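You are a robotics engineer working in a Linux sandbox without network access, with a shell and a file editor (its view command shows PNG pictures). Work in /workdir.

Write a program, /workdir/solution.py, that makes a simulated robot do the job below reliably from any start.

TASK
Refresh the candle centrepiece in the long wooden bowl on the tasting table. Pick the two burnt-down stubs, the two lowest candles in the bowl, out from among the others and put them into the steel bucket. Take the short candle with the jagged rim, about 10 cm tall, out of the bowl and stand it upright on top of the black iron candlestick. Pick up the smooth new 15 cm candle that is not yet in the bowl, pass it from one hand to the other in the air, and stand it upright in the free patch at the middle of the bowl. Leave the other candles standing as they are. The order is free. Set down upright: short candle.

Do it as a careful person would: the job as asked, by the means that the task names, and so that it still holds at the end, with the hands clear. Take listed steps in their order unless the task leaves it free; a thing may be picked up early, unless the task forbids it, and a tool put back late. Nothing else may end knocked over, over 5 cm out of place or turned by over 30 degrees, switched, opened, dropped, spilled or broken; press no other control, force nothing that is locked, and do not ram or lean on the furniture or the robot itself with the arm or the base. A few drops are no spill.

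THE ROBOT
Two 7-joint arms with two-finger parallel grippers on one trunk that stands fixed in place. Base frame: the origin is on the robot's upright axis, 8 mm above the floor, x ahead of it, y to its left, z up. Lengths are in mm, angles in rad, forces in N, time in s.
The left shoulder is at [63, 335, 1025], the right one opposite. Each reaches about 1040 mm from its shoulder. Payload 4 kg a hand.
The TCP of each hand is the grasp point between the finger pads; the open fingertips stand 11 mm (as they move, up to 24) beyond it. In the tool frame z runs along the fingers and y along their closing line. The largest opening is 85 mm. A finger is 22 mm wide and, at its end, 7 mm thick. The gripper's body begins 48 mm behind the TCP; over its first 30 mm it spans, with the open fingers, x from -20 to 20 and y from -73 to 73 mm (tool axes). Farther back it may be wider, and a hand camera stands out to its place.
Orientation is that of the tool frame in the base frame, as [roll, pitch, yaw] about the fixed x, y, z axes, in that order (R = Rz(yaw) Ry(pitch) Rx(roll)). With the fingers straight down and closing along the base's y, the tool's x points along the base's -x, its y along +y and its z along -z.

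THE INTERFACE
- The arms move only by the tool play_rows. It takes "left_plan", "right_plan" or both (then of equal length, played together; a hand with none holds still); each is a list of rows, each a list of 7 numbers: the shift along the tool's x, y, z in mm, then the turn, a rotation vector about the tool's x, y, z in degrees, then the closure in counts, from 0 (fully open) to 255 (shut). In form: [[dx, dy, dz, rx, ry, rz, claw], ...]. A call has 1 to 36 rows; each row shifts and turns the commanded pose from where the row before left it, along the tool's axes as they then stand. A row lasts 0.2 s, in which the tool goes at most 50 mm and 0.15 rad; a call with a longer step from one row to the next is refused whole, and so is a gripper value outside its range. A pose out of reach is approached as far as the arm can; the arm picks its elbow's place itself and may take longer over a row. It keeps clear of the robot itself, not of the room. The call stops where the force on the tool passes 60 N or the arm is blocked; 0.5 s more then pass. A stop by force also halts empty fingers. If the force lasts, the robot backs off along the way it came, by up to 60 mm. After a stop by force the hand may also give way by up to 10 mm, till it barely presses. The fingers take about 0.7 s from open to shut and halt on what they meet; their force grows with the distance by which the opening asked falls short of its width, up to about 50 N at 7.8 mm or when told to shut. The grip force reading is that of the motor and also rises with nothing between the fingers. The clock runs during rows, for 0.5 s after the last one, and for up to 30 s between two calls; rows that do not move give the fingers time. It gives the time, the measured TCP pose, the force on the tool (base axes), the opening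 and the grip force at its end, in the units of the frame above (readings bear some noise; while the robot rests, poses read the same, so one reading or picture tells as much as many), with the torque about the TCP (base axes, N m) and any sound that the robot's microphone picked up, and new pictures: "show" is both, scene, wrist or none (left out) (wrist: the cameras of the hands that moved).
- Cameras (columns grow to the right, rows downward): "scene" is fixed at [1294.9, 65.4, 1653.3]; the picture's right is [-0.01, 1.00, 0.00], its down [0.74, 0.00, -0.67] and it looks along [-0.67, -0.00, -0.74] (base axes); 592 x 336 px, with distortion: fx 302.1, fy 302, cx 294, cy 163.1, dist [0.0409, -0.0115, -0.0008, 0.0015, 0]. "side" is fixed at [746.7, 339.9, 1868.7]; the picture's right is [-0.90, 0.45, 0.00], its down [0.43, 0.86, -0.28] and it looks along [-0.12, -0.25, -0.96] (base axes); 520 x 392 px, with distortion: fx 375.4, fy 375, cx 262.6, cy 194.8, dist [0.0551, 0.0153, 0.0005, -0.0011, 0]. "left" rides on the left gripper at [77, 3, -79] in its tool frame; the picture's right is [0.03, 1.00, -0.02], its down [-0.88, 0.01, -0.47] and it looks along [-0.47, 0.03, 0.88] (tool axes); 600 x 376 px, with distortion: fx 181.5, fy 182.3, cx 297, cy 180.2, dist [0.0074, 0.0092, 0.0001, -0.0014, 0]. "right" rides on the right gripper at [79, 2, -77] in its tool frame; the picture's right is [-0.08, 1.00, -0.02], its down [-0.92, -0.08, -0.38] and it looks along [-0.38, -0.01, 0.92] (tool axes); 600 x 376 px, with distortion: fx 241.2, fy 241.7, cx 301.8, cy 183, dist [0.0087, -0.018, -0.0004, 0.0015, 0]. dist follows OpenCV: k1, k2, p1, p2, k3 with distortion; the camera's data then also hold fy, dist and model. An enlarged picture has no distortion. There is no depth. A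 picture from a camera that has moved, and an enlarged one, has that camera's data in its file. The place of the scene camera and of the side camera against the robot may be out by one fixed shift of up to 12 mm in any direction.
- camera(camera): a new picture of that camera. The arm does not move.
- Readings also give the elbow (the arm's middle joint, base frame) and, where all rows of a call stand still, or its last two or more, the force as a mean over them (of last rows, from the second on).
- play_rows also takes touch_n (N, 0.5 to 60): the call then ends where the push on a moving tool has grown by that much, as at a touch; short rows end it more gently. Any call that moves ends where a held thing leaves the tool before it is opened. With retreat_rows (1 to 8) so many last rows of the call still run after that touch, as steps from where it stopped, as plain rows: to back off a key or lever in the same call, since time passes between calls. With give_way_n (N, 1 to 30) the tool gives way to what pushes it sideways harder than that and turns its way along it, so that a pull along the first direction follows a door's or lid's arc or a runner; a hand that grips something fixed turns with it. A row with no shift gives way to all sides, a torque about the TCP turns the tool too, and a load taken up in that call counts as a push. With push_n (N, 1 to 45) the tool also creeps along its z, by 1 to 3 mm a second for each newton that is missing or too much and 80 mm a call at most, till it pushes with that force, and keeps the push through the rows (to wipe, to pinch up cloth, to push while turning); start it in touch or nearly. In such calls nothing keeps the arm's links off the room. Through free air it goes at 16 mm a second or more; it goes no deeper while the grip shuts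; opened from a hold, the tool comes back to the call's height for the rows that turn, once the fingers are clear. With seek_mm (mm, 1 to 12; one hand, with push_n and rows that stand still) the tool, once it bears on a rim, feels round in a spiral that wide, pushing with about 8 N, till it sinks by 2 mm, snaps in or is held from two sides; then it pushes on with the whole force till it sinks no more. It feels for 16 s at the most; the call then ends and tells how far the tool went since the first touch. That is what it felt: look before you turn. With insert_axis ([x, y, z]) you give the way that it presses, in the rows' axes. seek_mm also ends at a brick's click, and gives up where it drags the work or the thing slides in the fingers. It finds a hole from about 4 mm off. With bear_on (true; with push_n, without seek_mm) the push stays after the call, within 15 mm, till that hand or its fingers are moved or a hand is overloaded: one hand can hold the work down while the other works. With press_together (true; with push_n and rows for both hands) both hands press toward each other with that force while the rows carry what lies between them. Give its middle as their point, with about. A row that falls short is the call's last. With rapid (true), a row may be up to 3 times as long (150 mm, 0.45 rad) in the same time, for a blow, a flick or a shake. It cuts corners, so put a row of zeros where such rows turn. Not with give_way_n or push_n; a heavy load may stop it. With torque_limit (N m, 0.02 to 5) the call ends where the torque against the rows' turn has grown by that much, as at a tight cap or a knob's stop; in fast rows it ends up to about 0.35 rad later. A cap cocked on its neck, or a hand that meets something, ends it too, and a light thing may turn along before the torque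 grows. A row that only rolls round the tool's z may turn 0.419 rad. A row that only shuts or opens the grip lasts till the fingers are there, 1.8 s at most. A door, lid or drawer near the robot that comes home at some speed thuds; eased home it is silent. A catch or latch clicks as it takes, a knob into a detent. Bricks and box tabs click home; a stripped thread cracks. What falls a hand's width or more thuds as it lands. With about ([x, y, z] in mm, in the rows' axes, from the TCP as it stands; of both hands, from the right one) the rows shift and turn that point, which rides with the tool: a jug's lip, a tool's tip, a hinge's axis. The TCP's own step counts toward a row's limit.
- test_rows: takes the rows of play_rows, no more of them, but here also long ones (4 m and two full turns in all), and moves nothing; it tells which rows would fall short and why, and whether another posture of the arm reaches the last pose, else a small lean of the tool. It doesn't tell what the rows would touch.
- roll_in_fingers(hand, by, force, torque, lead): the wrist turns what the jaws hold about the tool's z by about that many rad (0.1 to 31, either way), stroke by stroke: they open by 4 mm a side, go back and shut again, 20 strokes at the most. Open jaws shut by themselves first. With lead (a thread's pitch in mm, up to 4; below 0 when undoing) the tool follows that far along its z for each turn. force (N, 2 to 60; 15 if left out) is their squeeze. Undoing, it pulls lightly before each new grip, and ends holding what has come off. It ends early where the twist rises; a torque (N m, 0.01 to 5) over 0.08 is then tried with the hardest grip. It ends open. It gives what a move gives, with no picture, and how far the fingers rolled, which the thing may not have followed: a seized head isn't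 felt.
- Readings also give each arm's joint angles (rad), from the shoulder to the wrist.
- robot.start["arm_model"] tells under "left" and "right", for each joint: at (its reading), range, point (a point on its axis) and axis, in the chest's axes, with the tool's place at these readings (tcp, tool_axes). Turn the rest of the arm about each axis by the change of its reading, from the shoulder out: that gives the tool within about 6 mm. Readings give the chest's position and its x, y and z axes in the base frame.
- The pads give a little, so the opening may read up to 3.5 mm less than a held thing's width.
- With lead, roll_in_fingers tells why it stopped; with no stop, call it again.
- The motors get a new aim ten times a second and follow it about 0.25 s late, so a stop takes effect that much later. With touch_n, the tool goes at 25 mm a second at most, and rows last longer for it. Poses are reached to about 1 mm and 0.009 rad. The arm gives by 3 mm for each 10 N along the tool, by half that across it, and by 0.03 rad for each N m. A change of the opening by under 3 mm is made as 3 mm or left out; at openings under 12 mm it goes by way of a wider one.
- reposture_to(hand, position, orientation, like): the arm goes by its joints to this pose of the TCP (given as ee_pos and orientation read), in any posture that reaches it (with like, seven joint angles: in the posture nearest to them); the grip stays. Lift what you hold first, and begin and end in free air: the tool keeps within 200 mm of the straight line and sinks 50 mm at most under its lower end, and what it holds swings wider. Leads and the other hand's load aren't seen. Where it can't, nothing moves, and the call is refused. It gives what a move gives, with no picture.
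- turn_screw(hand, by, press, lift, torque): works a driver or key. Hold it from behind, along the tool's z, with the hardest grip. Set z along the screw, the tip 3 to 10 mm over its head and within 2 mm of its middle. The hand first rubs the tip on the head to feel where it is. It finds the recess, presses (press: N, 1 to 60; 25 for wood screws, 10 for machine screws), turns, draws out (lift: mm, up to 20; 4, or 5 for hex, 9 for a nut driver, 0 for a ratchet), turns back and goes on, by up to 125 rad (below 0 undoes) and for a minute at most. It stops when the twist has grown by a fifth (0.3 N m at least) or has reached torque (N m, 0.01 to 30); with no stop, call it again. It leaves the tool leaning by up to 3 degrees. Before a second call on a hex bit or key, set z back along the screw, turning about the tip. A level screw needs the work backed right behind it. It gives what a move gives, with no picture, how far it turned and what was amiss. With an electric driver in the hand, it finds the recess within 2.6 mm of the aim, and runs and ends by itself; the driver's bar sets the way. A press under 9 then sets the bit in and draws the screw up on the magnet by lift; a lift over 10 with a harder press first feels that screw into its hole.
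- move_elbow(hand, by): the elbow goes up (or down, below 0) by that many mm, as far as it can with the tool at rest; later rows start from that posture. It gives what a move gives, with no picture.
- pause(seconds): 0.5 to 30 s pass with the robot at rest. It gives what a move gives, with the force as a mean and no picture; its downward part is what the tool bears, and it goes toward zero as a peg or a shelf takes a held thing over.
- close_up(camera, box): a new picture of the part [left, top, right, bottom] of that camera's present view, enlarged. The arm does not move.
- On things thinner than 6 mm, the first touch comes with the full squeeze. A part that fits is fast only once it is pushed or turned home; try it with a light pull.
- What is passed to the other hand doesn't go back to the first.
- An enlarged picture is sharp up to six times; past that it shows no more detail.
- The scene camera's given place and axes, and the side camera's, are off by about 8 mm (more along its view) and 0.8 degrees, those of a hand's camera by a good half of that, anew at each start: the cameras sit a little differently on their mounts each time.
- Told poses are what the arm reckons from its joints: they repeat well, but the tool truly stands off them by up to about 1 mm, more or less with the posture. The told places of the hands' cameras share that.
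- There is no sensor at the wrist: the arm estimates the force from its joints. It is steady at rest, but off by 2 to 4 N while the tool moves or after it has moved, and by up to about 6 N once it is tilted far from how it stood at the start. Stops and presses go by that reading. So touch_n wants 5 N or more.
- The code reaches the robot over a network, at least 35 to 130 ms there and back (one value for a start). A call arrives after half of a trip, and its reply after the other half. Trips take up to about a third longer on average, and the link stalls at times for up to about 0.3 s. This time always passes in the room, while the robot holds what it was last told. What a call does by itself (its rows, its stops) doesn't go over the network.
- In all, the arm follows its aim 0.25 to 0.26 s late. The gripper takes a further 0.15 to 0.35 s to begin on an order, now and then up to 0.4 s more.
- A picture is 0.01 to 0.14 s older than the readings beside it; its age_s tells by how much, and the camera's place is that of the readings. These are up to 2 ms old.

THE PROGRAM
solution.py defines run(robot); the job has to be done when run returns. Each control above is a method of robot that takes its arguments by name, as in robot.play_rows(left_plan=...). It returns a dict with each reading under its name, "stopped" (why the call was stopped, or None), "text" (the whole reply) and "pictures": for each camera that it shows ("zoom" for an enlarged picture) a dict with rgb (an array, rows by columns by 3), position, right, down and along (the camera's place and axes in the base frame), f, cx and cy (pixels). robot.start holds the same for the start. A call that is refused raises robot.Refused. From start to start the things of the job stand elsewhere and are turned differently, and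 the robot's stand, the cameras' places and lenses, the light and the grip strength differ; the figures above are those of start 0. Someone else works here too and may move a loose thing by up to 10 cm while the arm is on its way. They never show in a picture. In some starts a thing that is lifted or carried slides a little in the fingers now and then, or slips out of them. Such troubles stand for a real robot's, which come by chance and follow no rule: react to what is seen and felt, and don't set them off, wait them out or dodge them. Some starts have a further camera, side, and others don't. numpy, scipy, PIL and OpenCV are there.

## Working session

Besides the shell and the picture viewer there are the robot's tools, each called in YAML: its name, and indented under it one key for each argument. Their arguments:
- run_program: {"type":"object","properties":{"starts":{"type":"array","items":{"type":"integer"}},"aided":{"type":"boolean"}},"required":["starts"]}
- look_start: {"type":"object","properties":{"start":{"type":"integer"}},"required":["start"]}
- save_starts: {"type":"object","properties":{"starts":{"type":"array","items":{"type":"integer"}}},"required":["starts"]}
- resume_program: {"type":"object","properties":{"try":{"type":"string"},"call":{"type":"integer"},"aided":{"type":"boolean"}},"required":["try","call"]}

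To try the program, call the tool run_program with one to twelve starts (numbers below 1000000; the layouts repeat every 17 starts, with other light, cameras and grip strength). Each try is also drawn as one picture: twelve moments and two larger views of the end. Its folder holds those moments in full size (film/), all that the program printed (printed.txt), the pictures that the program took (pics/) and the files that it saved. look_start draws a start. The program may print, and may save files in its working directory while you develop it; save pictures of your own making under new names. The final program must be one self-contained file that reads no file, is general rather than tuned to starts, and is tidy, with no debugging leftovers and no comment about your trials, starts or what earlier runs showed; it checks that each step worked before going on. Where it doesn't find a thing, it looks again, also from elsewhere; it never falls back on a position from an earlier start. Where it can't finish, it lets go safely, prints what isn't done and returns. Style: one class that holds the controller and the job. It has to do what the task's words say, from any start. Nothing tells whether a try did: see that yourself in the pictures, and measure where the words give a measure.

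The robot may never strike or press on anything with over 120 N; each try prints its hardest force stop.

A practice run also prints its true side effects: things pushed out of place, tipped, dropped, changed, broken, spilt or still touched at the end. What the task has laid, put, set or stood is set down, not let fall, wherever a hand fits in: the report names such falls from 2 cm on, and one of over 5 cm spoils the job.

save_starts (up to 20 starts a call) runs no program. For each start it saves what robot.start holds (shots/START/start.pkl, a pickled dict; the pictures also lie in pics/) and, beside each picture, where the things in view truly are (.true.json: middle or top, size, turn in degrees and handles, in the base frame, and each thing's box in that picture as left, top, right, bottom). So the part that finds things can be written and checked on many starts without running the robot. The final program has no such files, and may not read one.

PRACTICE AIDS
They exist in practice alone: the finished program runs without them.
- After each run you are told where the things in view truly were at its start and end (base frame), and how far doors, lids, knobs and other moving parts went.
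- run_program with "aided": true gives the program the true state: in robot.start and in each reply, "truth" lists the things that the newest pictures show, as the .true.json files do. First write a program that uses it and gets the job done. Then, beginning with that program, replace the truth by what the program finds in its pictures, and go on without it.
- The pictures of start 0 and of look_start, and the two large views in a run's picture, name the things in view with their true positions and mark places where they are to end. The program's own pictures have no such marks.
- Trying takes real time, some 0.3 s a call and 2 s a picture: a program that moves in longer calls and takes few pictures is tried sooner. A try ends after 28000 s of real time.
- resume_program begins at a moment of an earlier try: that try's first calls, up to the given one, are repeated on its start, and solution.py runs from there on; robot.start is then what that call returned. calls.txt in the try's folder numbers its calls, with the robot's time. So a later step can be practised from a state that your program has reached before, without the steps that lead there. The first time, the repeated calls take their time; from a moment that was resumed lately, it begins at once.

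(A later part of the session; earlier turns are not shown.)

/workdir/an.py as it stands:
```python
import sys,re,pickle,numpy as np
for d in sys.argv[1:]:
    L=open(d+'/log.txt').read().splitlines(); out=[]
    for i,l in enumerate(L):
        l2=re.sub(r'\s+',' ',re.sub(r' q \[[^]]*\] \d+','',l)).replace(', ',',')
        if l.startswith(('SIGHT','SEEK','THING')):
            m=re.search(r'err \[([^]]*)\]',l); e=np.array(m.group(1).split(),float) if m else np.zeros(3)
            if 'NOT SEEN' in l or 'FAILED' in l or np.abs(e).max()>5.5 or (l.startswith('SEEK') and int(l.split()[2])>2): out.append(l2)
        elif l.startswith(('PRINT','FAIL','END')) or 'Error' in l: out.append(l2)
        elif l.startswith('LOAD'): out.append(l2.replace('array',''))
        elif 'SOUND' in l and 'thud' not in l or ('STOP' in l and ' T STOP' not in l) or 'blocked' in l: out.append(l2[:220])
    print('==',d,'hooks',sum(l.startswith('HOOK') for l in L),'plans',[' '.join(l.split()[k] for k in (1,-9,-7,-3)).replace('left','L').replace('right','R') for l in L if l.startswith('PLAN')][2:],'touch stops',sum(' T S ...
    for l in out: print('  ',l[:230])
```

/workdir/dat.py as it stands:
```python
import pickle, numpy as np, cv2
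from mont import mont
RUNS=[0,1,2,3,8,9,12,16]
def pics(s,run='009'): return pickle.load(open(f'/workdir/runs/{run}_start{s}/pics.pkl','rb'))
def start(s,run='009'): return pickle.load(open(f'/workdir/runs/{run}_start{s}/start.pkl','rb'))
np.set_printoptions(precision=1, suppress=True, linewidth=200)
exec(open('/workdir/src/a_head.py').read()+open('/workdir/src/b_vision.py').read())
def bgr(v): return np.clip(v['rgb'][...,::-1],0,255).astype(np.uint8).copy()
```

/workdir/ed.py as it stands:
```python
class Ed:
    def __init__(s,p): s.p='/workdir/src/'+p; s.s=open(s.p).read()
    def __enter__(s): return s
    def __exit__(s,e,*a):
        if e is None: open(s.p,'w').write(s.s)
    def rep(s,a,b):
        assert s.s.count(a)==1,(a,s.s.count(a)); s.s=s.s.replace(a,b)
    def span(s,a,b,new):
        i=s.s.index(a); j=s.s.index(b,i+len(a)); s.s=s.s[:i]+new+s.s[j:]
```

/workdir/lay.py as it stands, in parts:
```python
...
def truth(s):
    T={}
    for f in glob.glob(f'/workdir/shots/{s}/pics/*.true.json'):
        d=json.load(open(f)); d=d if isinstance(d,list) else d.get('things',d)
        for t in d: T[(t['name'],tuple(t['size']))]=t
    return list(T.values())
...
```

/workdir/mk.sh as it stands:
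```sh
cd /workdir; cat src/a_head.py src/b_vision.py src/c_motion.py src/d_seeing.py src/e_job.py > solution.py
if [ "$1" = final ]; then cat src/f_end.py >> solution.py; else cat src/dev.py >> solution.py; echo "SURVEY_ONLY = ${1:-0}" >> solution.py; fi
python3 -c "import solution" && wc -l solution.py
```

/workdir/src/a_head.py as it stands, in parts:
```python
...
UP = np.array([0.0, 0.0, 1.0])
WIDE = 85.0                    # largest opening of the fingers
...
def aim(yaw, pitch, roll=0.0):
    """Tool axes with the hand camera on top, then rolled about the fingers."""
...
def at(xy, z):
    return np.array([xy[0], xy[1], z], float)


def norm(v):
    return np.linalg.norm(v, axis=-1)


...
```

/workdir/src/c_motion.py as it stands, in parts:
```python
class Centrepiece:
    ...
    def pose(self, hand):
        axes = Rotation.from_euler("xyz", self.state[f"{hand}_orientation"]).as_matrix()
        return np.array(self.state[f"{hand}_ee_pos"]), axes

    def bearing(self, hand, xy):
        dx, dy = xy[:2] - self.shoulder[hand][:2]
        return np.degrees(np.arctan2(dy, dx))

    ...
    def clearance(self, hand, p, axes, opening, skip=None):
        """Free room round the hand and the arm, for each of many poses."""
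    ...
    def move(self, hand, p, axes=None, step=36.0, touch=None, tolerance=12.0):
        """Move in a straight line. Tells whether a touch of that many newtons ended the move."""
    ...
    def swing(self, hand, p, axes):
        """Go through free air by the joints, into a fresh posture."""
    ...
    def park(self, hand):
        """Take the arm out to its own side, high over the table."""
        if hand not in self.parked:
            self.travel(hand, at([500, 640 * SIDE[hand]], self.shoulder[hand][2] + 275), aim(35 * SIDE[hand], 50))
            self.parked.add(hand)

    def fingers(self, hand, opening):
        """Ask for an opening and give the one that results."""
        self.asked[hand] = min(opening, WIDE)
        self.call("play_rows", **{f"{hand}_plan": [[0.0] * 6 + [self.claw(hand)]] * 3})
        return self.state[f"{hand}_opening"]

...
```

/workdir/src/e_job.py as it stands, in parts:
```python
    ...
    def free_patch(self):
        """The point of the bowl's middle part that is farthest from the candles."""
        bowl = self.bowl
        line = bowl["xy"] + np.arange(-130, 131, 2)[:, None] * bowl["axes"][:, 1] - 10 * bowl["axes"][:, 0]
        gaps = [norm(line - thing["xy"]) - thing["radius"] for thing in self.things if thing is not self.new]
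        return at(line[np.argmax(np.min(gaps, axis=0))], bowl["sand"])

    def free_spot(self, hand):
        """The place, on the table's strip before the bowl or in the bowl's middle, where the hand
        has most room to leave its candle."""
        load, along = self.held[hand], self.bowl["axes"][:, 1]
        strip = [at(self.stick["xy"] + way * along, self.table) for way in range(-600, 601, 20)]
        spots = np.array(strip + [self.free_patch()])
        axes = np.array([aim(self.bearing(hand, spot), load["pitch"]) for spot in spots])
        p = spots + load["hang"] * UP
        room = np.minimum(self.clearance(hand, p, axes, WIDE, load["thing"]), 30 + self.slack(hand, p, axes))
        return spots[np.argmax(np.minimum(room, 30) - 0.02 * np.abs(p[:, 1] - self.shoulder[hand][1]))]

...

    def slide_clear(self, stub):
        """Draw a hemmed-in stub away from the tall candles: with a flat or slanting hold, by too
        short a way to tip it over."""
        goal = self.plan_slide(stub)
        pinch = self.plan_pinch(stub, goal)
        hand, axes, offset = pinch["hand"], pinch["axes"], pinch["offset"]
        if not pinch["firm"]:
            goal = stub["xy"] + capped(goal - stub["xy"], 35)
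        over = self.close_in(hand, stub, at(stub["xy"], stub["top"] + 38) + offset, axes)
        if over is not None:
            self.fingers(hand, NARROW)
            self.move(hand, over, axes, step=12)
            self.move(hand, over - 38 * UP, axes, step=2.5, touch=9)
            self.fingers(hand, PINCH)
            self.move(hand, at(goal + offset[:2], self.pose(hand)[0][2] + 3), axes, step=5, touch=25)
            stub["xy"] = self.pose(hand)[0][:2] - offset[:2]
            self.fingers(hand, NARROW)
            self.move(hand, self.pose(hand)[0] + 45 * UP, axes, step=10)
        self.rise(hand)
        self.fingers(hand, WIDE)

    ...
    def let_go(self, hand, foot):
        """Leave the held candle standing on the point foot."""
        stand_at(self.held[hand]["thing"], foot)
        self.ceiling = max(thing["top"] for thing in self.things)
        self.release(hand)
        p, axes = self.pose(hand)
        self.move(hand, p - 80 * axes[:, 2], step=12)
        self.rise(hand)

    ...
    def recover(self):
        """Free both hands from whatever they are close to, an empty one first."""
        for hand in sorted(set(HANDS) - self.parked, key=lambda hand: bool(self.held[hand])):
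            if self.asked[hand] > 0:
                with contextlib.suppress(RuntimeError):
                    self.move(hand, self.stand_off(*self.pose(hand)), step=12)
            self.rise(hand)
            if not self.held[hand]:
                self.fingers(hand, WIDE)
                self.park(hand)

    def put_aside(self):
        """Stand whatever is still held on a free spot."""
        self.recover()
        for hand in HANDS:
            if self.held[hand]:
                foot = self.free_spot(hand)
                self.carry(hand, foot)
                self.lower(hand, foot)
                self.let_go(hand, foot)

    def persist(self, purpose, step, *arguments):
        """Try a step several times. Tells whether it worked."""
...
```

run_program:
  starts: [141,140,144,150,139,145,146,152]
  aided: true

```text
start 141: the program ran to its end; ended at 533 s after 267 calls; force stops 0; side effects: none; picture: runs/022_start141/film.png
truly, at the start (base frame, mm): candle stub middle [909.0, 120.0, 834.0], turned 164.0 degrees; steel spittoon middle [615.0, 384.0, 835.0], turned 171.0 degrees; candle stub middle [1007.0, 55.0, 830.0], turned 175.0 degrees; short ragged candle middle [973.0, 191.0, 856.0], turned 144.0 degrees; iron candlestick middle [617.0, 113.0, 860.0], turned 180.0 degrees; new pillar candle middle [614.0, -140.0, 833.0], turned 174.0 degrees; dough bowl's middle top [950.0, -190.0, 803.0], turned 179.0 degrees
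truly, at the end (base frame, mm): candle stub middle [602.0, 382.0, 792.0], turned -165.0 degrees; steel spittoon middle [612.0, 384.0, 835.0], turned 171.0 degrees; candle stub middle [589.0, 380.0, 845.0], turned -155.0 degrees; short ragged candle middle [614.0, 116.0, 1014.0], turned 167.0 degrees; iron candlestick middle [617.0, 113.0, 860.0], turned 180.0 degrees; new pillar candle middle [939.0, -181.0, 879.0], turned 104.0 degrees; dough bowl's middle top [950.0, -190.0, 803.0], turned 179.0 degrees
MODE reverse order
Done: put the first stub into the bucket.
Done: put the second stub into the bucket.
Done: stand the new candle in the bowl's middle.
Done: stand the jagged candle on the candlestick.

start 140: the program ran to its end; ended at 515 s after 261 calls; force stops 0; side effects: none; picture: runs/022_start140/film.png
truly, at the start (base frame, mm): candle stub middle [887.0, 19.0, 841.0], turned 151.0 degrees; steel spittoon middle [636.0, 283.0, 842.0], turned 160.0 degrees; candle stub middle [982.0, -57.0, 837.0], turned 133.0 degrees; short ragged candle middle [939.0, 91.0, 863.0], turned 117.0 degrees; iron candlestick middle [591.0, 38.0, 867.0], turned 168.0 degrees; new pillar candle middle [592.0, -230.0, 841.0], turned 161.0 degrees; dough bowl's middle top [924.0, -285.0, 811.0], turned 178.0 degrees
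truly, at the end (base frame, mm): candle stub middle [624.0, 285.0, 800.0], turned -172.0 degrees; steel spittoon middle [634.0, 283.0, 842.0], turned 160.0 degrees; candle stub middle [609.0, 285.0, 852.0], turned 156.0 degrees; short ragged candle middle [593.0, 42.0, 1021.0], turned 130.0 degrees; iron candlestick middle [591.0, 38.0, 867.0], turned 168.0 degrees; new pillar candle middle [915.0, -274.0, 886.0], turned 91.0 degrees; dough bowl's middle top [924.0, -285.0, 811.0], turned 178.0 degrees
MODE reverse order
Done: put the first stub into the bucket.
Done: put the second stub into the bucket.
Done: stand the new candle in the bowl's middle.
Done: stand the jagged candle on the candlestick.

start 144: the program ran to its end; ended at 509 s after 250 calls; force stops 0; side effects: none; picture: runs/022_start144/film.png
truly, at the start (base frame, mm): candle stub middle [893.0, 334.0, 833.0], turned -159.0 degrees; steel spittoon middle [588.0, 568.0, 834.0], turned 176.0 degrees; candle stub middle [1004.0, 282.0, 829.0], turned -124.0 degrees; short ragged candle middle [937.0, 427.0, 855.0], turned 138.0 degrees; iron candlestick middle [604.0, 326.0, 860.0], turned -172.0 degrees; new pillar candle middle [617.0, 67.0, 833.0], turned 164.0 degrees; dough bowl's middle top [966.0, 46.0, 803.0], turned -176.0 degrees
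truly, at the end (base frame, mm): candle stub middle [570.0, 567.0, 792.0], turned -118.0 degrees; steel spittoon middle [586.0, 567.0, 834.0], turned 176.0 degrees; candle stub middle [571.0, 567.0, 851.0], turned -63.0 degrees; short ragged candle middle [601.0, 328.0, 1013.0], turned 172.0 degrees; iron candlestick middle [604.0, 326.0, 860.0], turned -172.0 degrees; new pillar candle middle [927.0, 63.0, 878.0], turned -129.0 degrees; dough bowl's middle top [966.0, 46.0, 803.0], turned -176.0 degrees
MODE reverse order
Trouble while trying to jagged first: the left arm fell short of its aim.
Done: put the first stub into the bucket.
Done: put the second stub into the bucket.
Done: stand the new candle in the bowl's middle.
Done: stand the jagged candle on the candlestick.

start 150: the program ran to its end; ended at 514 s after 283 calls; force stops 0; side effects: none; picture: runs/022_start150/film.png
truly, at the start (base frame, mm): candle stub middle [858.0, 170.0, 830.0], turned -130.0 degrees; steel spittoon middle [546.0, 450.0, 831.0], turned -163.0 degrees; candle stub middle [953.0, 130.0, 826.0], turned -171.0 degrees; short ragged candle middle [936.0, 272.0, 853.0], turned 3.0 degrees; iron candlestick middle [574.0, 172.0, 856.0], turned 176.0 degrees; new pillar candle middle [606.0, -89.0, 829.0], turned -169.0 degrees; dough bowl's middle top [932.0, -115.0, 799.0], turned -176.0 degrees
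truly, at the end (base frame, mm): candle stub middle [531.0, 443.0, 788.0], turned -73.0 degrees; steel spittoon middle [546.0, 450.0, 831.0], turned -163.0 degrees; candle stub middle [526.0, 439.0, 847.0], turned -103.0 degrees; short ragged candle middle [575.0, 173.0, 1010.0], turned 13.0 degrees; iron candlestick middle [574.0, 172.0, 856.0], turned 176.0 degrees; new pillar candle middle [922.0, -106.0, 875.0], turned 124.0 degrees; dough bowl's middle top [932.0, -115.0, 799.0], turned -176.0 degrees
MODE reverse order
Trouble while trying to put the first stub into the bucket: the stub slipped out of the left hand.
Done: put the first stub into the bucket.
Done: put the second stub into the bucket.
Done: stand the new candle in the bowl's middle.
Done: stand the jagged candle on the candlestick.

start 139: the program ran to its end; ended at 715 s after 342 calls; force stops 0; side effects: none; picture: runs/022_start139/film.png
truly, at the start (base frame, mm): candle stub middle [918.0, 2.0, 829.0], turned -163.0 degrees; steel spittoon middle [600.0, 250.0, 830.0], turned -164.0 degrees; candle stub middle [1013.0, -60.0, 825.0], turned 165.0 degrees; short ragged candle middle [968.0, 90.0, 852.0], turned 95.0 degrees; iron candlestick middle [611.0, -2.0, 856.0], turned 171.0 degrees; new pillar candle middle [645.0, -264.0, 829.0], turned -177.0 degrees; dough bowl's middle top [968.0, -298.0, 799.0], turned -178.0 degrees
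truly, at the end (base frame, mm): candle stub middle [581.0, 252.0, 837.0], turned -171.0 degrees; steel spittoon middle [600.0, 250.0, 830.0], turned -164.0 degrees; candle stub middle [586.0, 246.0, 784.0], turned -159.0 degrees; short ragged candle middle [614.0, 3.0, 1009.0], turned 48.0 degrees; iron candlestick middle [611.0, -2.0, 856.0], turned 171.0 degrees; new pillar candle middle [956.0, -286.0, 874.0], turned 95.0 degrees; dough bowl's middle top [968.0, -298.0, 799.0], turned -178.0 degrees
MODE injected faults
Trouble while trying to put the first stub into the bucket: injected bucket.
Trouble while trying to put the first stub into the bucket: injected bucket.
Trouble while trying to put the first stub into the bucket: injected bucket.
Trouble while trying to put the first stub into the bucket: injected bucket.
Done: put the second stub into the bucket.
Trouble while trying to stand the new candle in the bowl's middle: injected new.
Trouble while trying to stand the new candle in the bowl's middle: injected new.
Trouble while trying to stand the new candle in the bowl's middle: injected new.
Trouble while trying to stand the new candle in the bowl's middle: injected new.
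Trouble while trying to stand the jagged candle on the candlestick: injected seat.
Trouble while trying to stand the jagged candle on the candlestick: injected seat.
Trouble while trying to stand the jagged candle on the candlestick: injected seat.
Trouble while trying to stand the jagged candle on the candlestick: injected seat.
Done: put the first stub into the bucket.
Done: stand the new candle in the bowl's middle.
Done: stand the jagged candle on the candlestick.

start 145: the program ran to its end; ended at 717 s after 346 calls; force stops 0; side effects: none; picture: runs/022_start145/film.png
truly, at the start (base frame, mm): candle stub middle [912.0, -302.0, 836.0], turned 108.0 degrees; steel spittoon middle [650.0, 11.0, 837.0], turned -169.0 degrees; candle stub middle [1002.0, -351.0, 832.0], turned -140.0 degrees; short ragged candle middle [965.0, -219.0, 858.0], turned 144.0 degrees; iron candlestick middle [631.0, -268.0, 862.0], turned -179.0 degrees; new pillar candle middle [589.0, -525.0, 836.0], turned 172.0 degrees; dough bowl's middle top [926.0, -596.0, 806.0], turned 175.0 degrees
truly, at the end (base frame, mm): candle stub middle [641.0, 28.0, 840.0], turned 144.0 degrees; steel spittoon middle [650.0, 11.0, 837.0], turned -169.0 degrees; candle stub middle [633.0, 2.0, 791.0], turned -125.0 degrees; short ragged candle middle [631.0, -268.0, 1016.0], turned 130.0 degrees; iron candlestick middle [631.0, -268.0, 862.0], turned -179.0 degrees; new pillar candle middle [914.0, -584.0, 881.0], turned 98.0 degrees; dough bowl's middle top [926.0, -596.0, 806.0], turned 175.0 degrees
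MODE injected faults
Trouble while trying to put the first stub into the bucket: injected bucket.
Trouble while trying to put the first stub into the bucket: injected bucket.
Trouble while trying to put the first stub into the bucket: injected bucket.
Trouble while trying to put the first stub into the bucket: injected bucket.
Done: put the second stub into the bucket.
Trouble while trying to stand the new candle in the bowl's middle: injected new.
Trouble while trying to stand the new candle in the bowl's middle: injected new.
Trouble while trying to stand the new candle in the bowl's middle: injected new.
Trouble while trying to stand the new candle in the bowl's middle: injected new.
Trouble while trying to stand the jagged candle on the candlestick: injected seat.
Trouble while trying to stand the jagged candle on the candlestick: injected seat.
Trouble while trying to stand the jagged candle on the candlestick: injected seat.
Trouble while trying to stand the jagged candle on the candlestick: injected seat.
Done: put the first stub into the bucket.
Done: stand the new candle in the bowl's middle.
Done: stand the jagged candle on the candlestick.

start 146: the program ran to its end; ended at 726 s after 352 calls; force stops 0; side effects: none; picture: runs/022_start146/film.png
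truly, at the start (base frame, mm): candle stub middle [888.0, -111.0, 835.0], turned -156.0 degrees; steel spittoon middle [627.0, 206.0, 836.0], turned -178.0 degrees; candle stub middle [978.0, -183.0, 831.0], turned 69.0 degrees; short ragged candle middle [957.0, -34.0, 857.0], turned 146.0 degrees; iron candlestick middle [591.0, -83.0, 861.0], turned -173.0 degrees; new pillar candle middle [574.0, -331.0, 835.0], turned 169.0 degrees; dough bowl's middle top [914.0, -414.0, 805.0], turned 175.0 degrees
truly, at the end (base frame, mm): candle stub middle [632.0, 184.0, 837.0], turned -162.0 degrees; steel spittoon middle [626.0, 206.0, 836.0], turned -178.0 degrees; candle stub middle [614.0, 217.0, 790.0], turned 92.0 degrees; short ragged candle middle [592.0, -81.0, 1015.0], turned 137.0 degrees; iron candlestick middle [591.0, -83.0, 861.0], turned -173.0 degrees; new pillar candle middle [903.0, -403.0, 880.0], turned 81.0 degrees; dough bowl's middle top [914.0, -414.0, 805.0], turned 175.0 degrees
MODE injected faults
Trouble while trying to put the first stub into the bucket: injected bucket.
Trouble while trying to put the first stub into the bucket: injected bucket.
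Trouble while trying to put the first stub into the bucket: injected bucket.
Trouble while trying to put the first stub into the bucket: injected bucket.
Done: put the second stub into the bucket.
Trouble while trying to stand the new candle in the bowl's middle: injected new.
Trouble while trying to stand the new candle in the bowl's middle: injected new.
Trouble while trying to stand the new candle in the bowl's middle: injected new.
Trouble while trying to stand the new candle in the bowl's middle: injected new.
Trouble while trying to stand the jagged candle on the candlestick: injected seat.
Trouble while trying to stand the jagged candle on the candlestick: injected seat.
Trouble while trying to stand the jagged candle on the candlestick: injected seat.
Trouble while trying to stand the jagged candle on the candlestick: injected seat.
Done: put the first stub into the bucket.
Done: stand the new candle in the bowl's middle.
Done: stand the jagged candle on the candlestick.

start 152: the program ran to its end; ended at 687 s after 369 calls; force stops 0; side effects: new pillar candle was let fall 3 cm into its place; picture: runs/022_start152/film.png
truly, at the start (base frame, mm): candle stub middle [924.0, -175.0, 837.0], turned -162.0 degrees; steel spittoon middle [659.0, 112.0, 838.0], turned -179.0 degrees; candle stub middle [1003.0, -228.0, 833.0], turned -111.0 degrees; short ragged candle middle [982.0, -88.0, 859.0], turned 123.0 degrees; iron candlestick middle [614.0, -150.0, 863.0], turned -178.0 degrees; new pillar candle middle [604.0, -409.0, 837.0], turned -177.0 degrees; dough bowl's middle top [944.0, -473.0, 807.0], turned 177.0 degrees
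truly, at the end (base frame, mm): candle stub middle [635.0, 111.0, 841.0], turned -101.0 degrees; steel spittoon middle [658.0, 112.0, 838.0], turned -179.0 degrees; candle stub middle [659.0, 98.0, 792.0], turned -46.0 degrees; short ragged candle middle [941.0, -456.0, 859.0], turned 96.0 degrees; iron candlestick middle [614.0, -150.0, 863.0], turned -178.0 degrees; new pillar candle middle [938.0, -533.0, 882.0], turned 103.0 degrees; dough bowl's middle top [944.0, -473.0, 807.0], turned 177.0 degrees
MODE injected faults
Trouble while trying to put the first stub into the bucket: injected bucket.
Trouble while trying to put the first stub into the bucket: injected bucket.
Trouble while trying to put the first stub into the bucket: injected bucket.
Trouble while trying to put the first stub into the bucket: injected bucket.
Done: put the second stub into the bucket.
Trouble while trying to stand the new candle in the bowl's middle: injected new.
Trouble while trying to stand the new candle in the bowl's middle: injected new.
Trouble while trying to stand the new candle in the bowl's middle: injected new.
Trouble while trying to stand the new candle in the bowl's middle: injected new.
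Trouble while trying to stand the jagged candle on the candlestick: injected seat.
Trouble while trying to stand the jagged candle on the candlestick: injected seat.
Trouble while trying to stand the jagged candle on the candlestick: injected seat.
Trouble while trying to stand the jagged candle on the candlestick: injected seat.
Done: put the first stub into the bucket.
Done: stand the new candle in the bowl's middle.
Trouble while trying to stand the jagged candle on the candlestick: no hand gets at the jagged candle.
Trouble while trying to stand the jagged candle on the candlestick: no hand gets at the jagged candle.
Trouble while trying to stand the jagged candle on the candlestick: no hand gets at the jagged candle.
Trouble while trying to stand the jagged candle on the candlestick: no hand gets at the jagged candle.
Trouble while trying to stand the jagged candle on the candlestick: no hand gets at the jagged candle.
Trouble while trying to stand the jagged candle on the candlestick: no hand gets at the jagged candle.
Trouble while trying to stand the jagged candle on the candlestick: no hand gets at the jagged candle.
Trouble while trying to stand the jagged candle on the candlestick: no hand gets at the jagged candle.
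NOT DONE: stand the jagged candle on the candlestick.
```

```bash
cd /workdir && cat > /tmp/e.py <<'EOF'
from ed import Ed
with Ed('e_job.py') as e:
    e.span('    def free_spot(','        axes = np.array([aim(self.bearing(hand, spot)','''    def free_spot(self, hand):
        """The place, on the table's strip before the bowl or in the bowl, where the hand has most
        room to leave its candle."""
        load, along = self.held[hand], self.bowl["axes"][:, 1]
        candle = load["thing"]
        in_bowl = self.free_patch() if candle is self.new else at(candle["xy"], candle["foot"])
        spots = np.array([in_bowl] + [at(self.stick["xy"] + way * along, self.table) for way in range(-600, 601, 20)])
''')
    e.rep('self.clearance(hand, p, axes, WIDE, load["thing"])','self.clearance(hand, p, axes, WIDE, candle)')
EOF
PYTHONPATH=. python3 /tmp/e.py && sh mk.sh 0; grep -B10 -A4 "PRINT.*fell short" runs/022_start144/log.txt | sed -e 's/, /,/g;s/  */ /g' | cut -c1-250
```

```text
1179 solution.py
SIGHT 48 candlestick 120 [604.3 327.8 959.2] err [ 0.3 1.8 -1.8] tilt 0
play l 138.6 [598.8,327.7,1061.0] o 73.5 F [0.8,1.1,-3.7] q [0.7,0.2,0.8,2.4,-2.8,0.5,2.8] 1437 
play l 140.1 [598.5,327.6,1045.7] o 73.5 F [-0.6,1.5,-3.1] q [0.8,0.3,0.9,2.4,-2.8,0.6,2.7] 1428 T 
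play l 142.9 [598.8,326.9,1026.0] o 73.5 F [0.0,0.4,-0.7] q [0.8,0.4,1.0,2.4,-2.7,0.8,2.6] 1413 T STOP stopped in row 11 (left hand): the force on the tool changed by as much as was asked; the commanded pose now lies on the row's line,as far along as
SIGHT 49 candlestick 12 [602.6 319.9 959.2] err [-1.4 -6.1 -1.8] tilt 0
play l 144.5 [598.2,328.0,1026.1] o 85.1 F [-0.1,0.4,-0.8] q [0.8,0.4,1.0,2.4,-2.7,0.8,2.6] 1413 
play l 147.2 [535.2,328.3,1054.7] o 85.1 F [0.0,-0.5,-1.1] q [0.7,0.0,0.7,2.5,-3.0,0.6,3.0] 1445 
SHORT ['left hand out of reach,approached as far as the arm can: row 9 (row 9: joint 4,5,7 at its end (1 is at the shoulder); short by 7.0 mm and 0.0 rad)']
play l 148.2 [535.9,326.9,1059.3] o 85.1 F [0.3,0.3,-0.4] q [0.7,0.0,0.7,2.5,-3.1,0.5,3.1] 1445 
SHORT ['left hand out of reach,approached as far as the arm can: row 2 (row 2: joint 4,5,7 at its end (1 is at the shoulder); short by 13.0 mm and 0.0 rad)']
PRINT Trouble while trying to jagged first: the left arm fell short of its aim.
play l 152.8 [485.8,327.0,1091.4] o 85.1 F [-1.1,0.6,-0.4] q [2.9,0.2,3.1,2.5,-2.6,0.3,2.7] 1436 
SHORT ['left hand out of reach,approached as far as the arm can: row 8 (row 8: joint 3,4 at its end (1 is at the shoulder); short by 8.0 mm and 0.0 rad)']
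play l 155.2 [485.6,326.9,1159.2] o 85.1 F [-0.7,0.3,-1.0] q [2.8,0.4,3.0,2.3,-1.5,0.2,1.6] 1418 
play l 156.3 [485.5,326.8,1159.1] o 85.1 F [-0.7,0.4,-1.0] q [2.8,0.4,3.0,2.3,-1.5,0.2,1.6] 1418 
```

```bash
cd /workdir && cat > /tmp/e.py <<'EOF'
from ed import Ed
with Ed('e_job.py') as e:
    e.rep('self.move(hand, p - 80 * axes[:, 2], step=12)','self.move(hand, p - 70 * axes[:, 2] + 25 * UP, step=12)')
    e.rep('''            if not self.held[hand]:
                self.fingers(hand, WIDE)
                self.park(hand)
''','''            if self.held[hand]:
                with contextlib.suppress(self.robot.Refused):
                    self.swing(hand, *self.pose(hand))
            else:
                self.fingers(hand, WIDE)
                self.park(hand)
''')
    e.rep('"""Free both hands from whatever they are close to, an empty one first."""','"""Free both hands from whatever they are close to, an empty one first, and unwind the arms."""')
EOF
PYTHONPATH=. python3 /tmp/e.py && sh mk.sh 0
```

```text
1182 solution.py
```

run_program:
  starts: [153,154,155,156,157,158,159,160,161,162,164,166]
  aided: true

```text
start 153: the program ran to its end; ended at 523 s after 259 calls; force stops 0; side effects: none; picture: runs/023_start153/film.png
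truly, at the start (base frame, mm): candle stub middle [895.0, 85.0, 827.0], turned 178.0 degrees; steel spittoon middle [615.0, 355.0, 828.0], turned 163.0 degrees; candle stub middle [972.0, 42.0, 823.0], turned 167.0 degrees; short ragged candle middle [971.0, 183.0, 849.0], turned 51.0 degrees; iron candlestick middle [595.0, 112.0, 853.0], turned 174.0 degrees; new pillar candle middle [600.0, -148.0, 827.0], turned 171.0 degrees; dough bowl's middle top [932.0, -197.0, 797.0], turned 178.0 degrees
truly, at the end (base frame, mm): candle stub middle [601.0, 353.0, 786.0], turned 179.0 degrees; steel spittoon middle [610.0, 356.0, 828.0], turned 163.0 degrees; candle stub middle [589.0, 356.0, 838.0], turned 168.0 degrees; short ragged candle middle [595.0, 119.0, 1007.0], turned 36.0 degrees; iron candlestick middle [595.0, 112.0, 853.0], turned 174.0 degrees; new pillar candle middle [920.0, -189.0, 872.0], turned 100.0 degrees; dough bowl's middle top [932.0, -197.0, 797.0], turned 178.0 degrees
Done: put the first stub into the bucket.
Trouble while trying to put the second stub into the bucket: the stub slipped out of the left hand.
Done: put the second stub into the bucket.
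Done: stand the new candle in the bowl's middle.
Done: stand the jagged candle on the candlestick.

start 154: the program ran to its end; ended at 562 s after 290 calls; force stops 0; side effects: none; picture: runs/023_start154/film.png
truly, at the start (base frame, mm): candle stub middle [907.0, -14.0, 844.0], turned 178.0 degrees; steel spittoon middle [623.0, 274.0, 845.0], turned -165.0 degrees; candle stub middle [1007.0, -63.0, 840.0], turned -141.0 degrees; short ragged candle middle [946.0, 78.0, 866.0], turned 71.0 degrees; iron candlestick middle [614.0, -16.0, 870.0], turned 179.0 degrees; new pillar candle middle [628.0, -276.0, 843.0], turned -179.0 degrees; dough bowl's middle top [971.0, -308.0, 813.0], turned -179.0 degrees
truly, at the end (base frame, mm): candle stub middle [606.0, 278.0, 802.0], turned -178.0 degrees; steel spittoon middle [618.0, 275.0, 845.0], turned -165.0 degrees; candle stub middle [593.0, 279.0, 855.0], turned -139.0 degrees; short ragged candle middle [614.0, -19.0, 1024.0], turned 54.0 degrees; iron candlestick middle [614.0, -16.0, 870.0], turned 179.0 degrees; new pillar candle middle [957.0, -297.0, 889.0], turned 111.0 degrees; dough bowl's middle top [971.0, -308.0, 814.0], turned -179.0 degrees
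Trouble while trying to put the first stub into the bucket: the stub slipped out of the left hand.
Done: put the first stub into the bucket.
Done: put the second stub into the bucket.
Done: stand the new candle in the bowl's middle.
Done: stand the jagged candle on the candlestick.

start 155: the program ran to its end; ended at 496 s after 253 calls; force stops 0; side effects: none; picture: runs/023_start155/film.png
truly, at the start (base frame, mm): candle stub middle [900.0, 175.0, 833.0], turned 135.0 degrees; steel spittoon middle [591.0, 385.0, 834.0], turned -177.0 degrees; candle stub middle [987.0, 112.0, 829.0], turned 120.0 degrees; short ragged candle middle [940.0, 259.0, 855.0], turned 134.0 degrees; iron candlestick middle [608.0, 148.0, 859.0], turned -171.0 degrees; new pillar candle middle [629.0, -109.0, 833.0], turned -155.0 degrees; dough bowl's middle top [978.0, -127.0, 803.0], turned -174.0 degrees
truly, at the end (base frame, mm): candle stub middle [579.0, 380.0, 792.0], turned 111.0 degrees; steel spittoon middle [590.0, 384.0, 834.0], turned -177.0 degrees; candle stub middle [568.0, 389.0, 844.0], turned 137.0 degrees; short ragged candle middle [609.0, 151.0, 1013.0], turned 122.0 degrees; iron candlestick middle [608.0, 148.0, 859.0], turned -171.0 degrees; new pillar candle middle [940.0, -125.0, 878.0], turned 136.0 degrees; dough bowl's middle top [978.0, -127.0, 803.0], turned -174.0 degrees
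Done: put the first stub into the bucket.
Done: put the second stub into the bucket.
Done: stand the new candle in the bowl's middle.
Done: stand the jagged candle on the candlestick.

start 156: the program ran to its end; ended at 546 s after 272 calls; force stops 0; side effects: none; picture: runs/023_start156/film.png
truly, at the start (base frame, mm): candle stub middle [918.0, 3.0, 829.0], turned -163.0 degrees; steel spittoon middle [600.0, 250.0, 830.0], turned -163.0 degrees; candle stub middle [1013.0, -59.0, 825.0], turned 165.0 degrees; short ragged candle middle [968.0, 90.0, 851.0], turned 95.0 degrees; iron candlestick middle [611.0, -2.0, 856.0], turned 171.0 degrees; new pillar candle middle [645.0, -263.0, 829.0], turned -177.0 degrees; dough bowl's middle top [968.0, -297.0, 799.0], turned -178.0 degrees
truly, at the end (base frame, mm): candle stub middle [584.0, 254.0, 788.0], turned -159.0 degrees; steel spittoon middle [598.0, 251.0, 830.0], turned -163.0 degrees; candle stub middle [573.0, 256.0, 840.0], turned 157.0 degrees; short ragged candle middle [612.0, -3.0, 1009.0], turned 78.0 degrees; iron candlestick middle [611.0, -2.0, 856.0], turned 171.0 degrees; new pillar candle middle [962.0, -288.0, 874.0], turned 111.0 degrees; dough bowl's middle top [968.0, -297.0, 799.0], turned -178.0 degrees
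Done: put the first stub into the bucket.
Done: put the second stub into the bucket.
Done: stand the new candle in the bowl's middle.
Done: stand the jagged candle on the candlestick.

start 157: the program ran to its end; ended at 531 s after 271 calls; force stops 0; side effects: none; picture: runs/023_start157/film.png
truly, at the start (base frame, mm): candle stub middle [887.0, 19.0, 841.0], turned 151.0 degrees; steel spittoon middle [637.0, 283.0, 842.0], turned 160.0 degrees; candle stub middle [982.0, -57.0, 837.0], turned 133.0 degrees; short ragged candle middle [939.0, 90.0, 863.0], turned 117.0 degrees; iron candlestick middle [591.0, 37.0, 867.0], turned 168.0 degrees; new pillar candle middle [592.0, -230.0, 841.0], turned 161.0 degrees; dough bowl's middle top [923.0, -286.0, 811.0], turned 178.0 degrees
truly, at the end (base frame, mm): candle stub middle [626.0, 284.0, 800.0], turned 141.0 degrees; steel spittoon middle [638.0, 283.0, 842.0], turned 160.0 degrees; candle stub middle [616.0, 295.0, 852.0], turned 118.0 degrees; short ragged candle middle [593.0, 41.0, 1021.0], turned 121.0 degrees; iron candlestick middle [591.0, 37.0, 867.0], turned 168.0 degrees; new pillar candle middle [915.0, -275.0, 886.0], turned 90.0 degrees; dough bowl's middle top [923.0, -286.0, 811.0], turned 178.0 degrees
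Done: put the first stub into the bucket.
Done: put the second stub into the bucket.
Done: stand the new candle in the bowl's middle.
Done: stand the jagged candle on the candlestick.

start 158: the program ran to its end; ended at 543 s after 270 calls; force stops 0; side effects: none; picture: runs/023_start158/film.png
truly, at the start (base frame, mm): candle stub middle [909.0, 120.0, 834.0], turned 164.0 degrees; steel spittoon middle [615.0, 384.0, 835.0], turned 171.0 degrees; candle stub middle [1007.0, 55.0, 830.0], turned 175.0 degrees; short ragged candle middle [973.0, 191.0, 856.0], turned 144.0 degrees; iron candlestick middle [617.0, 113.0, 860.0], turned 180.0 degrees; new pillar candle middle [614.0, -140.0, 833.0], turned 174.0 degrees; dough bowl's middle top [950.0, -190.0, 803.0], turned 179.0 degrees
truly, at the end (base frame, mm): candle stub middle [602.0, 388.0, 792.0], turned 156.0 degrees; steel spittoon middle [615.0, 384.0, 835.0], turned 171.0 degrees; candle stub middle [594.0, 392.0, 848.0], turned -142.0 degrees; short ragged candle middle [617.0, 116.0, 1014.0], turned 127.0 degrees; iron candlestick middle [617.0, 113.0, 860.0], turned 180.0 degrees; new pillar candle middle [938.0, -181.0, 879.0], turned 104.0 degrees; dough bowl's middle top [950.0, -191.0, 804.0], turned 179.0 degrees
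Done: put the first stub into the bucket.
Done: put the second stub into the bucket.
Done: stand the new candle in the bowl's middle.
Done: stand the jagged candle on the candlestick.

start 159: the program ran to its end; ended at 489 s after 239 calls; force stops 0; side effects: none; picture: runs/023_start159/film.png
truly, at the start (base frame, mm): candle stub middle [874.0, -74.0, 838.0], turned 97.0 degrees; steel spittoon middle [596.0, 210.0, 839.0], turned 175.0 degrees; candle stub middle [976.0, -134.0, 834.0], turned -169.0 degrees; short ragged candle middle [936.0, 13.0, 861.0], turned 175.0 degrees; iron candlestick middle [578.0, -43.0, 864.0], turned -174.0 degrees; new pillar candle middle [558.0, -297.0, 838.0], turned 161.0 degrees; dough bowl's middle top [898.0, -374.0, 808.0], turned 175.0 degrees
truly, at the end (base frame, mm): candle stub middle [585.0, 215.0, 797.0], turned 115.0 degrees; steel spittoon middle [595.0, 210.0, 839.0], turned 175.0 degrees; candle stub middle [573.0, 222.0, 849.0], turned -149.0 degrees; short ragged candle middle [576.0, -39.0, 1018.0], turned 176.0 degrees; iron candlestick middle [578.0, -43.0, 864.0], turned -174.0 degrees; new pillar candle middle [890.0, -360.0, 883.0], turned 91.0 degrees; dough bowl's middle top [898.0, -374.0, 808.0], turned 175.0 degrees
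Done: put the first stub into the bucket.
Done: put the second stub into the bucket.
Done: stand the new candle in the bowl's middle.
Done: stand the jagged candle on the candlestick.

start 160: the program ran to its end; ended at 519 s after 256 calls; force stops 0; side effects: none; picture: runs/023_start160/film.png
truly, at the start (base frame, mm): candle stub middle [884.0, 51.0, 845.0], turned -163.0 degrees; steel spittoon middle [602.0, 316.0, 846.0], turned 163.0 degrees; candle stub middle [990.0, 17.0, 841.0], turned 132.0 degrees; short ragged candle middle [928.0, 144.0, 867.0], turned 152.0 degrees; iron candlestick middle [587.0, 76.0, 871.0], turned -161.0 degrees; new pillar candle middle [599.0, -192.0, 844.0], turned 166.0 degrees; dough bowl's middle top [930.0, -236.0, 814.0], turned 180.0 degrees
truly, at the end (base frame, mm): candle stub middle [593.0, 316.0, 803.0], turned -159.0 degrees; steel spittoon middle [600.0, 316.0, 846.0], turned 163.0 degrees; candle stub middle [580.0, 318.0, 855.0], turned 161.0 degrees; short ragged candle middle [584.0, 81.0, 1025.0], turned 139.0 degrees; iron candlestick middle [587.0, 76.0, 871.0], turned -161.0 degrees; new pillar candle middle [921.0, -226.0, 890.0], turned 96.0 degrees; dough bowl's middle top [930.0, -236.0, 814.0], turned 180.0 degrees
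Done: put the first stub into the bucket.
Done: put the second stub into the bucket.
Done: stand the new candle in the bowl's middle.
Done: stand the jagged candle on the candlestick.

start 161: the program ran to its end; ended at 551 s after 281 calls; force stops 0; side effects: none; picture: runs/023_start161/film.png
truly, at the start (base frame, mm): candle stub middle [893.0, 334.0, 833.0], turned -159.0 degrees; steel spittoon middle [588.0, 568.0, 834.0], turned 176.0 degrees; candle stub middle [1004.0, 282.0, 829.0], turned -124.0 degrees; short ragged candle middle [937.0, 427.0, 855.0], turned 138.0 degrees; iron candlestick middle [604.0, 326.0, 860.0], turned -172.0 degrees; new pillar candle middle [617.0, 67.0, 833.0], turned 164.0 degrees; dough bowl's middle top [966.0, 46.0, 803.0], turned -176.0 degrees
truly, at the end (base frame, mm): candle stub middle [580.0, 570.0, 792.0], turned -173.0 degrees; steel spittoon middle [589.0, 568.0, 834.0], turned 176.0 degrees; candle stub middle [565.0, 562.0, 845.0], turned -90.0 degrees; short ragged candle middle [603.0, 327.0, 1013.0], turned 152.0 degrees; iron candlestick middle [604.0, 326.0, 860.0], turned -172.0 degrees; new pillar candle middle [923.0, 65.0, 878.0], turned -129.0 degrees; dough bowl's middle top [966.0, 46.0, 803.0], turned -176.0 degrees
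Done: put the first stub into the bucket.
Done: put the second stub into the bucket.
Done: stand the new candle in the bowl's middle.
Done: stand the jagged candle on the candlestick.

start 162: the program ran to its end; ended at 471 s after 227 calls; force stops 0; side effects: none; picture: runs/023_start162/film.png
truly, at the start (base frame, mm): candle stub middle [912.0, -302.0, 836.0], turned 108.0 degrees; steel spittoon middle [650.0, 11.0, 837.0], turned -169.0 degrees; candle stub middle [1002.0, -351.0, 832.0], turned -140.0 degrees; short ragged candle middle [965.0, -219.0, 858.0], turned 144.0 degrees; iron candlestick middle [631.0, -268.0, 862.0], turned -179.0 degrees; new pillar candle middle [589.0, -525.0, 836.0], turned 172.0 degrees; dough bowl's middle top [926.0, -596.0, 806.0], turned 175.0 degrees
truly, at the end (base frame, mm): candle stub middle [646.0, 8.0, 795.0], turned 136.0 degrees; steel spittoon middle [651.0, 12.0, 837.0], turned -169.0 degrees; candle stub middle [628.0, 0.0, 849.0], turned -92.0 degrees; short ragged candle middle [632.0, -268.0, 1016.0], turned 163.0 degrees; iron candlestick middle [631.0, -268.0, 862.0], turned -179.0 degrees; new pillar candle middle [918.0, -583.0, 881.0], turned 94.0 degrees; dough bowl's middle top [926.0, -596.0, 806.0], turned 175.0 degrees
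Done: put the first stub into the bucket.
Done: put the second stub into the bucket.
Done: stand the new candle in the bowl's middle.
Done: stand the jagged candle on the candlestick.

start 164: the program ran to its end; ended at 475 s after 233 calls; force stops 0; side effects: none; picture: runs/023_start164/film.png
truly, at the start (base frame, mm): candle stub middle [880.0, 168.0, 830.0], turned -162.0 degrees; steel spittoon middle [595.0, 413.0, 831.0], turned -170.0 degrees; candle stub middle [976.0, 122.0, 826.0], turned -168.0 degrees; short ragged candle middle [926.0, 249.0, 852.0], turned 80.0 degrees; iron candlestick middle [591.0, 167.0, 857.0], turned -165.0 degrees; new pillar candle middle [590.0, -88.0, 830.0], turned -169.0 degrees; dough bowl's middle top [938.0, -133.0, 800.0], turned -178.0 degrees
truly, at the end (base frame, mm): candle stub middle [576.0, 418.0, 789.0], turned 153.0 degrees; steel spittoon middle [593.0, 412.0, 831.0], turned -171.0 degrees; candle stub middle [583.0, 416.0, 841.0], turned -171.0 degrees; short ragged candle middle [590.0, 167.0, 1010.0], turned 68.0 degrees; iron candlestick middle [591.0, 167.0, 857.0], turned -165.0 degrees; new pillar candle middle [929.0, -122.0, 875.0], turned 123.0 degrees; dough bowl's middle top [938.0, -133.0, 800.0], turned -178.0 degrees
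Done: put the first stub into the bucket.
Done: put the second stub into the bucket.
Done: stand the new candle in the bowl's middle.
Done: stand the jagged candle on the candlestick.

start 166: the program ran to its end; ended at 524 s after 260 calls; force stops 0; side effects: none; picture: runs/023_start166/film.png
truly, at the start (base frame, mm): candle stub middle [881.0, 119.0, 833.0], turned 95.0 degrees; steel spittoon middle [603.0, 395.0, 834.0], turned 162.0 degrees; candle stub middle [976.0, 59.0, 829.0], turned 137.0 degrees; short ragged candle middle [925.0, 207.0, 855.0], turned -163.0 degrees; iron candlestick middle [596.0, 134.0, 859.0], turned -167.0 degrees; new pillar candle middle [585.0, -130.0, 833.0], turned -176.0 degrees; dough bowl's middle top [929.0, -171.0, 803.0], turned -179.0 degrees
truly, at the end (base frame, mm): candle stub middle [585.0, 391.0, 792.0], turned 95.0 degrees; steel spittoon middle [601.0, 395.0, 834.0], turned 162.0 degrees; candle stub middle [599.0, 398.0, 844.0], turned 166.0 degrees; short ragged candle middle [592.0, 133.0, 1013.0], turned -175.0 degrees; iron candlestick middle [596.0, 134.0, 859.0], turned -167.0 degrees; new pillar candle middle [920.0, -160.0, 878.0], turned 116.0 degrees; dough bowl's middle top [929.0, -171.0, 803.0], turned -179.0 degrees
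Done: put the first stub into the bucket.
Done: put the second stub into the bucket.
Done: stand the new candle in the bowl's middle.
Done: stand the jagged candle on the candlestick.
```

```bash
cd /workdir && python3 -c "
from lay import *
for s in (2,8): print([t for t in truth(s) if 'middle' in t['name']])
"; python3 an.py runs/023_* | grep -vE "PRINT Done|LOAD|SEEK [0-9]+ [0-9]+ .*|END|tall candle 12" | sed -e 's/plans.*touch/touch/' | cut -c1-130 | head -50; grep -h "SURVEY err" runs/023_*/log.txt | sed 's/  */ /g' | cut -c1-100
```

```text
[{'name': "dough bowl's middle", 'top': [978.0, -127.0, 803.0], 'size': [170.0, 150.0], 'yaw': -174.0}]
[{'name': "dough bowl's middle", 'top': [966.0, 46.0, 803.0], 'size': [170.0, 150.0], 'yaw': -176.0}]
== runs/023_start153 hooks 1 touch stops 2 things 12
   play l 246.6 [889.4,114.1,903.2] o 57.6 F [1.4,-2.6,-3.3] STOP stopped in row 9 (left hand): the held thing left the tool; the 
   PRINT Trouble while trying to put the second stub into the bucket: the stub slipped out of the left hand.
== runs/023_start154 hooks 2 touch stops 2 things 12
   play l 125.7 [901.1,-15.0,920.7] o 24.8 F [1.0,-2.9,-0.9] STOP stopped in row 7 (left hand): the held thing left the tool; the 
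   PRINT Trouble while trying to put the first stub into the bucket: the stub slipped out of the left hand.
== runs/023_start155 hooks 1 touch stops 2 things 12
== runs/023_start156 hooks 2 touch stops 2 things 12
   SIGHT 53 stub 110 [919.5 2.4 851.1] err [ 1.5 -0.6 7.1] tilt 0
   SIGHT 54 stub 25 [917.5 2.9 851.1] err [-0.5 -0.1 7.1] tilt 0
   SIGHT 55 stub 25 [918.3 2.9 851.1] err [ 0.3 -0.1 7.1] tilt 0
== runs/023_start157 hooks 2 touch stops 2 things 12
== runs/023_start158 hooks 2 touch stops 2 things 12
   SIGHT 70 stub 25 NOT SEEN
== runs/023_start159 hooks 1 touch stops 2 things 12
== runs/023_start160 hooks 2 touch stops 2 things 12
== runs/023_start161 hooks 3 touch stops 2 things 12
   SIGHT 56 jagged candle 12 NOT SEEN
== runs/023_start162 hooks 1 touch stops 2 things 12
== runs/023_start164 hooks 1 touch stops 2 things 12
   SIGHT 42 stub 110 [879.7 170.4 850.7] err [-0.3 2.4 5.7] tilt 0
   SIGHT 43 stub 25 [880.5 168.9 850.7] err [0.5 0.9 5.7] tilt 0
   SIGHT 44 stub 25 [880.4 169. 850.7] err [0.4 1. 5.7] tilt 0
== runs/023_start166 hooks 2 touch stops 2 things 12
SURVEY err [ -3.4 -39.1 3. ] 2.0 0.5 patch [-12.2 9.2 3. ]
SURVEY err [ -2. -34.4 5. ] 6.0 -0.3 patch [-12.5 7.5 5. ]
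SURVEY err [ 3.8 -42.9 3. ] 2.0 -0.3 patch [-11.3 7.9 3. ]
SURVEY err [ 6.4 -41. 3. ] 6.0 -0.5 patch [-4.8 8.7 3. ]
SURVEY err [ -0.7 -40. 1. ] 4.0 -0.9 patch [-8.2 10.4 1. ]
SURVEY err [ -0.2 -40.6 1. ] 2.0 -0.4 patch [-9. 9.6 1. ]
SURVEY err [ -2.7 -38.9 0. ] 3.0 -0.1 patch [-8.2 11.8 0. ]
SURVEY err [ 0.1 -41.9 2. ] 3.0 -0.7 patch [-9.2 10.2 2. ]
SURVEY err [ 4.1 -39.4 1. ] 2.0 -1.1 patch [-8.4 10. 1. ]
SURVEY err [ -1.8 -39.8 0. ] 3.0 -0.1 patch [-7.2 12.8 0. ]
SURVEY err [ 1.8 -34.9 4. ] 3.0 0.2 patch [-9.9 10.7 4. ]
SURVEY err [ 0. -40. 1.] 2.0 -1.0 patch [-10. 10. 1.]
```

```bash
cd /workdir && cat > u17.py <<'EOF'
from dat import *
import glob
for d in sorted(glob.glob('runs/01[489]_*')+glob.glob('runs/02[0123]_*')):
    P=pickle.load(open(d+'/pics.pkl','rb')); last={}
    for k,v in enumerate(P):
        for t in v['truth']:
            if 'centre' not in t: continue
            key=(t['name'][:12],t['size'][2]); c=np.array(t['centre'])
            if key in last:
                c0,k0=last[key]; tags=[P[i]['tag'] for i in range(k0,k+1)]
                mine=any(('slide_clear' in a and 'slide_clear' not in b) or (a.endswith('pick/sight/marks/wicks')) for a,b in zip(tags,tags[1:])) and min(norm(P[i]['pose'][0][:2]-c0[:2]) for i in range(k0,k))<(110 if 'stub' in key[0] else 30)
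                if norm((c-c0)[:2])>12 and abs(c[2]-c0[2])<8 and not mine and c[2]<900 and not ('stub' in key[0] and c[0]<700):
                    sh=lambda i:P[i]['tag'].replace('/marks/wicks','').split('/',1)[1]+f"{P[i]['reach']}@{P[i]['t']:.0f} d{norm(P[i]['pose'][0]-c0):.0f}"
                    print(d[5:],key[0][:9],(c-c0)[:2].astype(int),sh(k0)[-42:],'->',sh(k)[-42:])
            last[key]=(c,k)
EOF
python3 u17.py | sed 's/  */ /g'
```

```text
Traceback (most recent call last):
  File "/workdir/u17.py", line 8, in <module>
    key=(t['name'][:12],t['size'][2]); c=np.array(t['centre'])
                        ~^^^^^^^^
KeyError: 'size'
```

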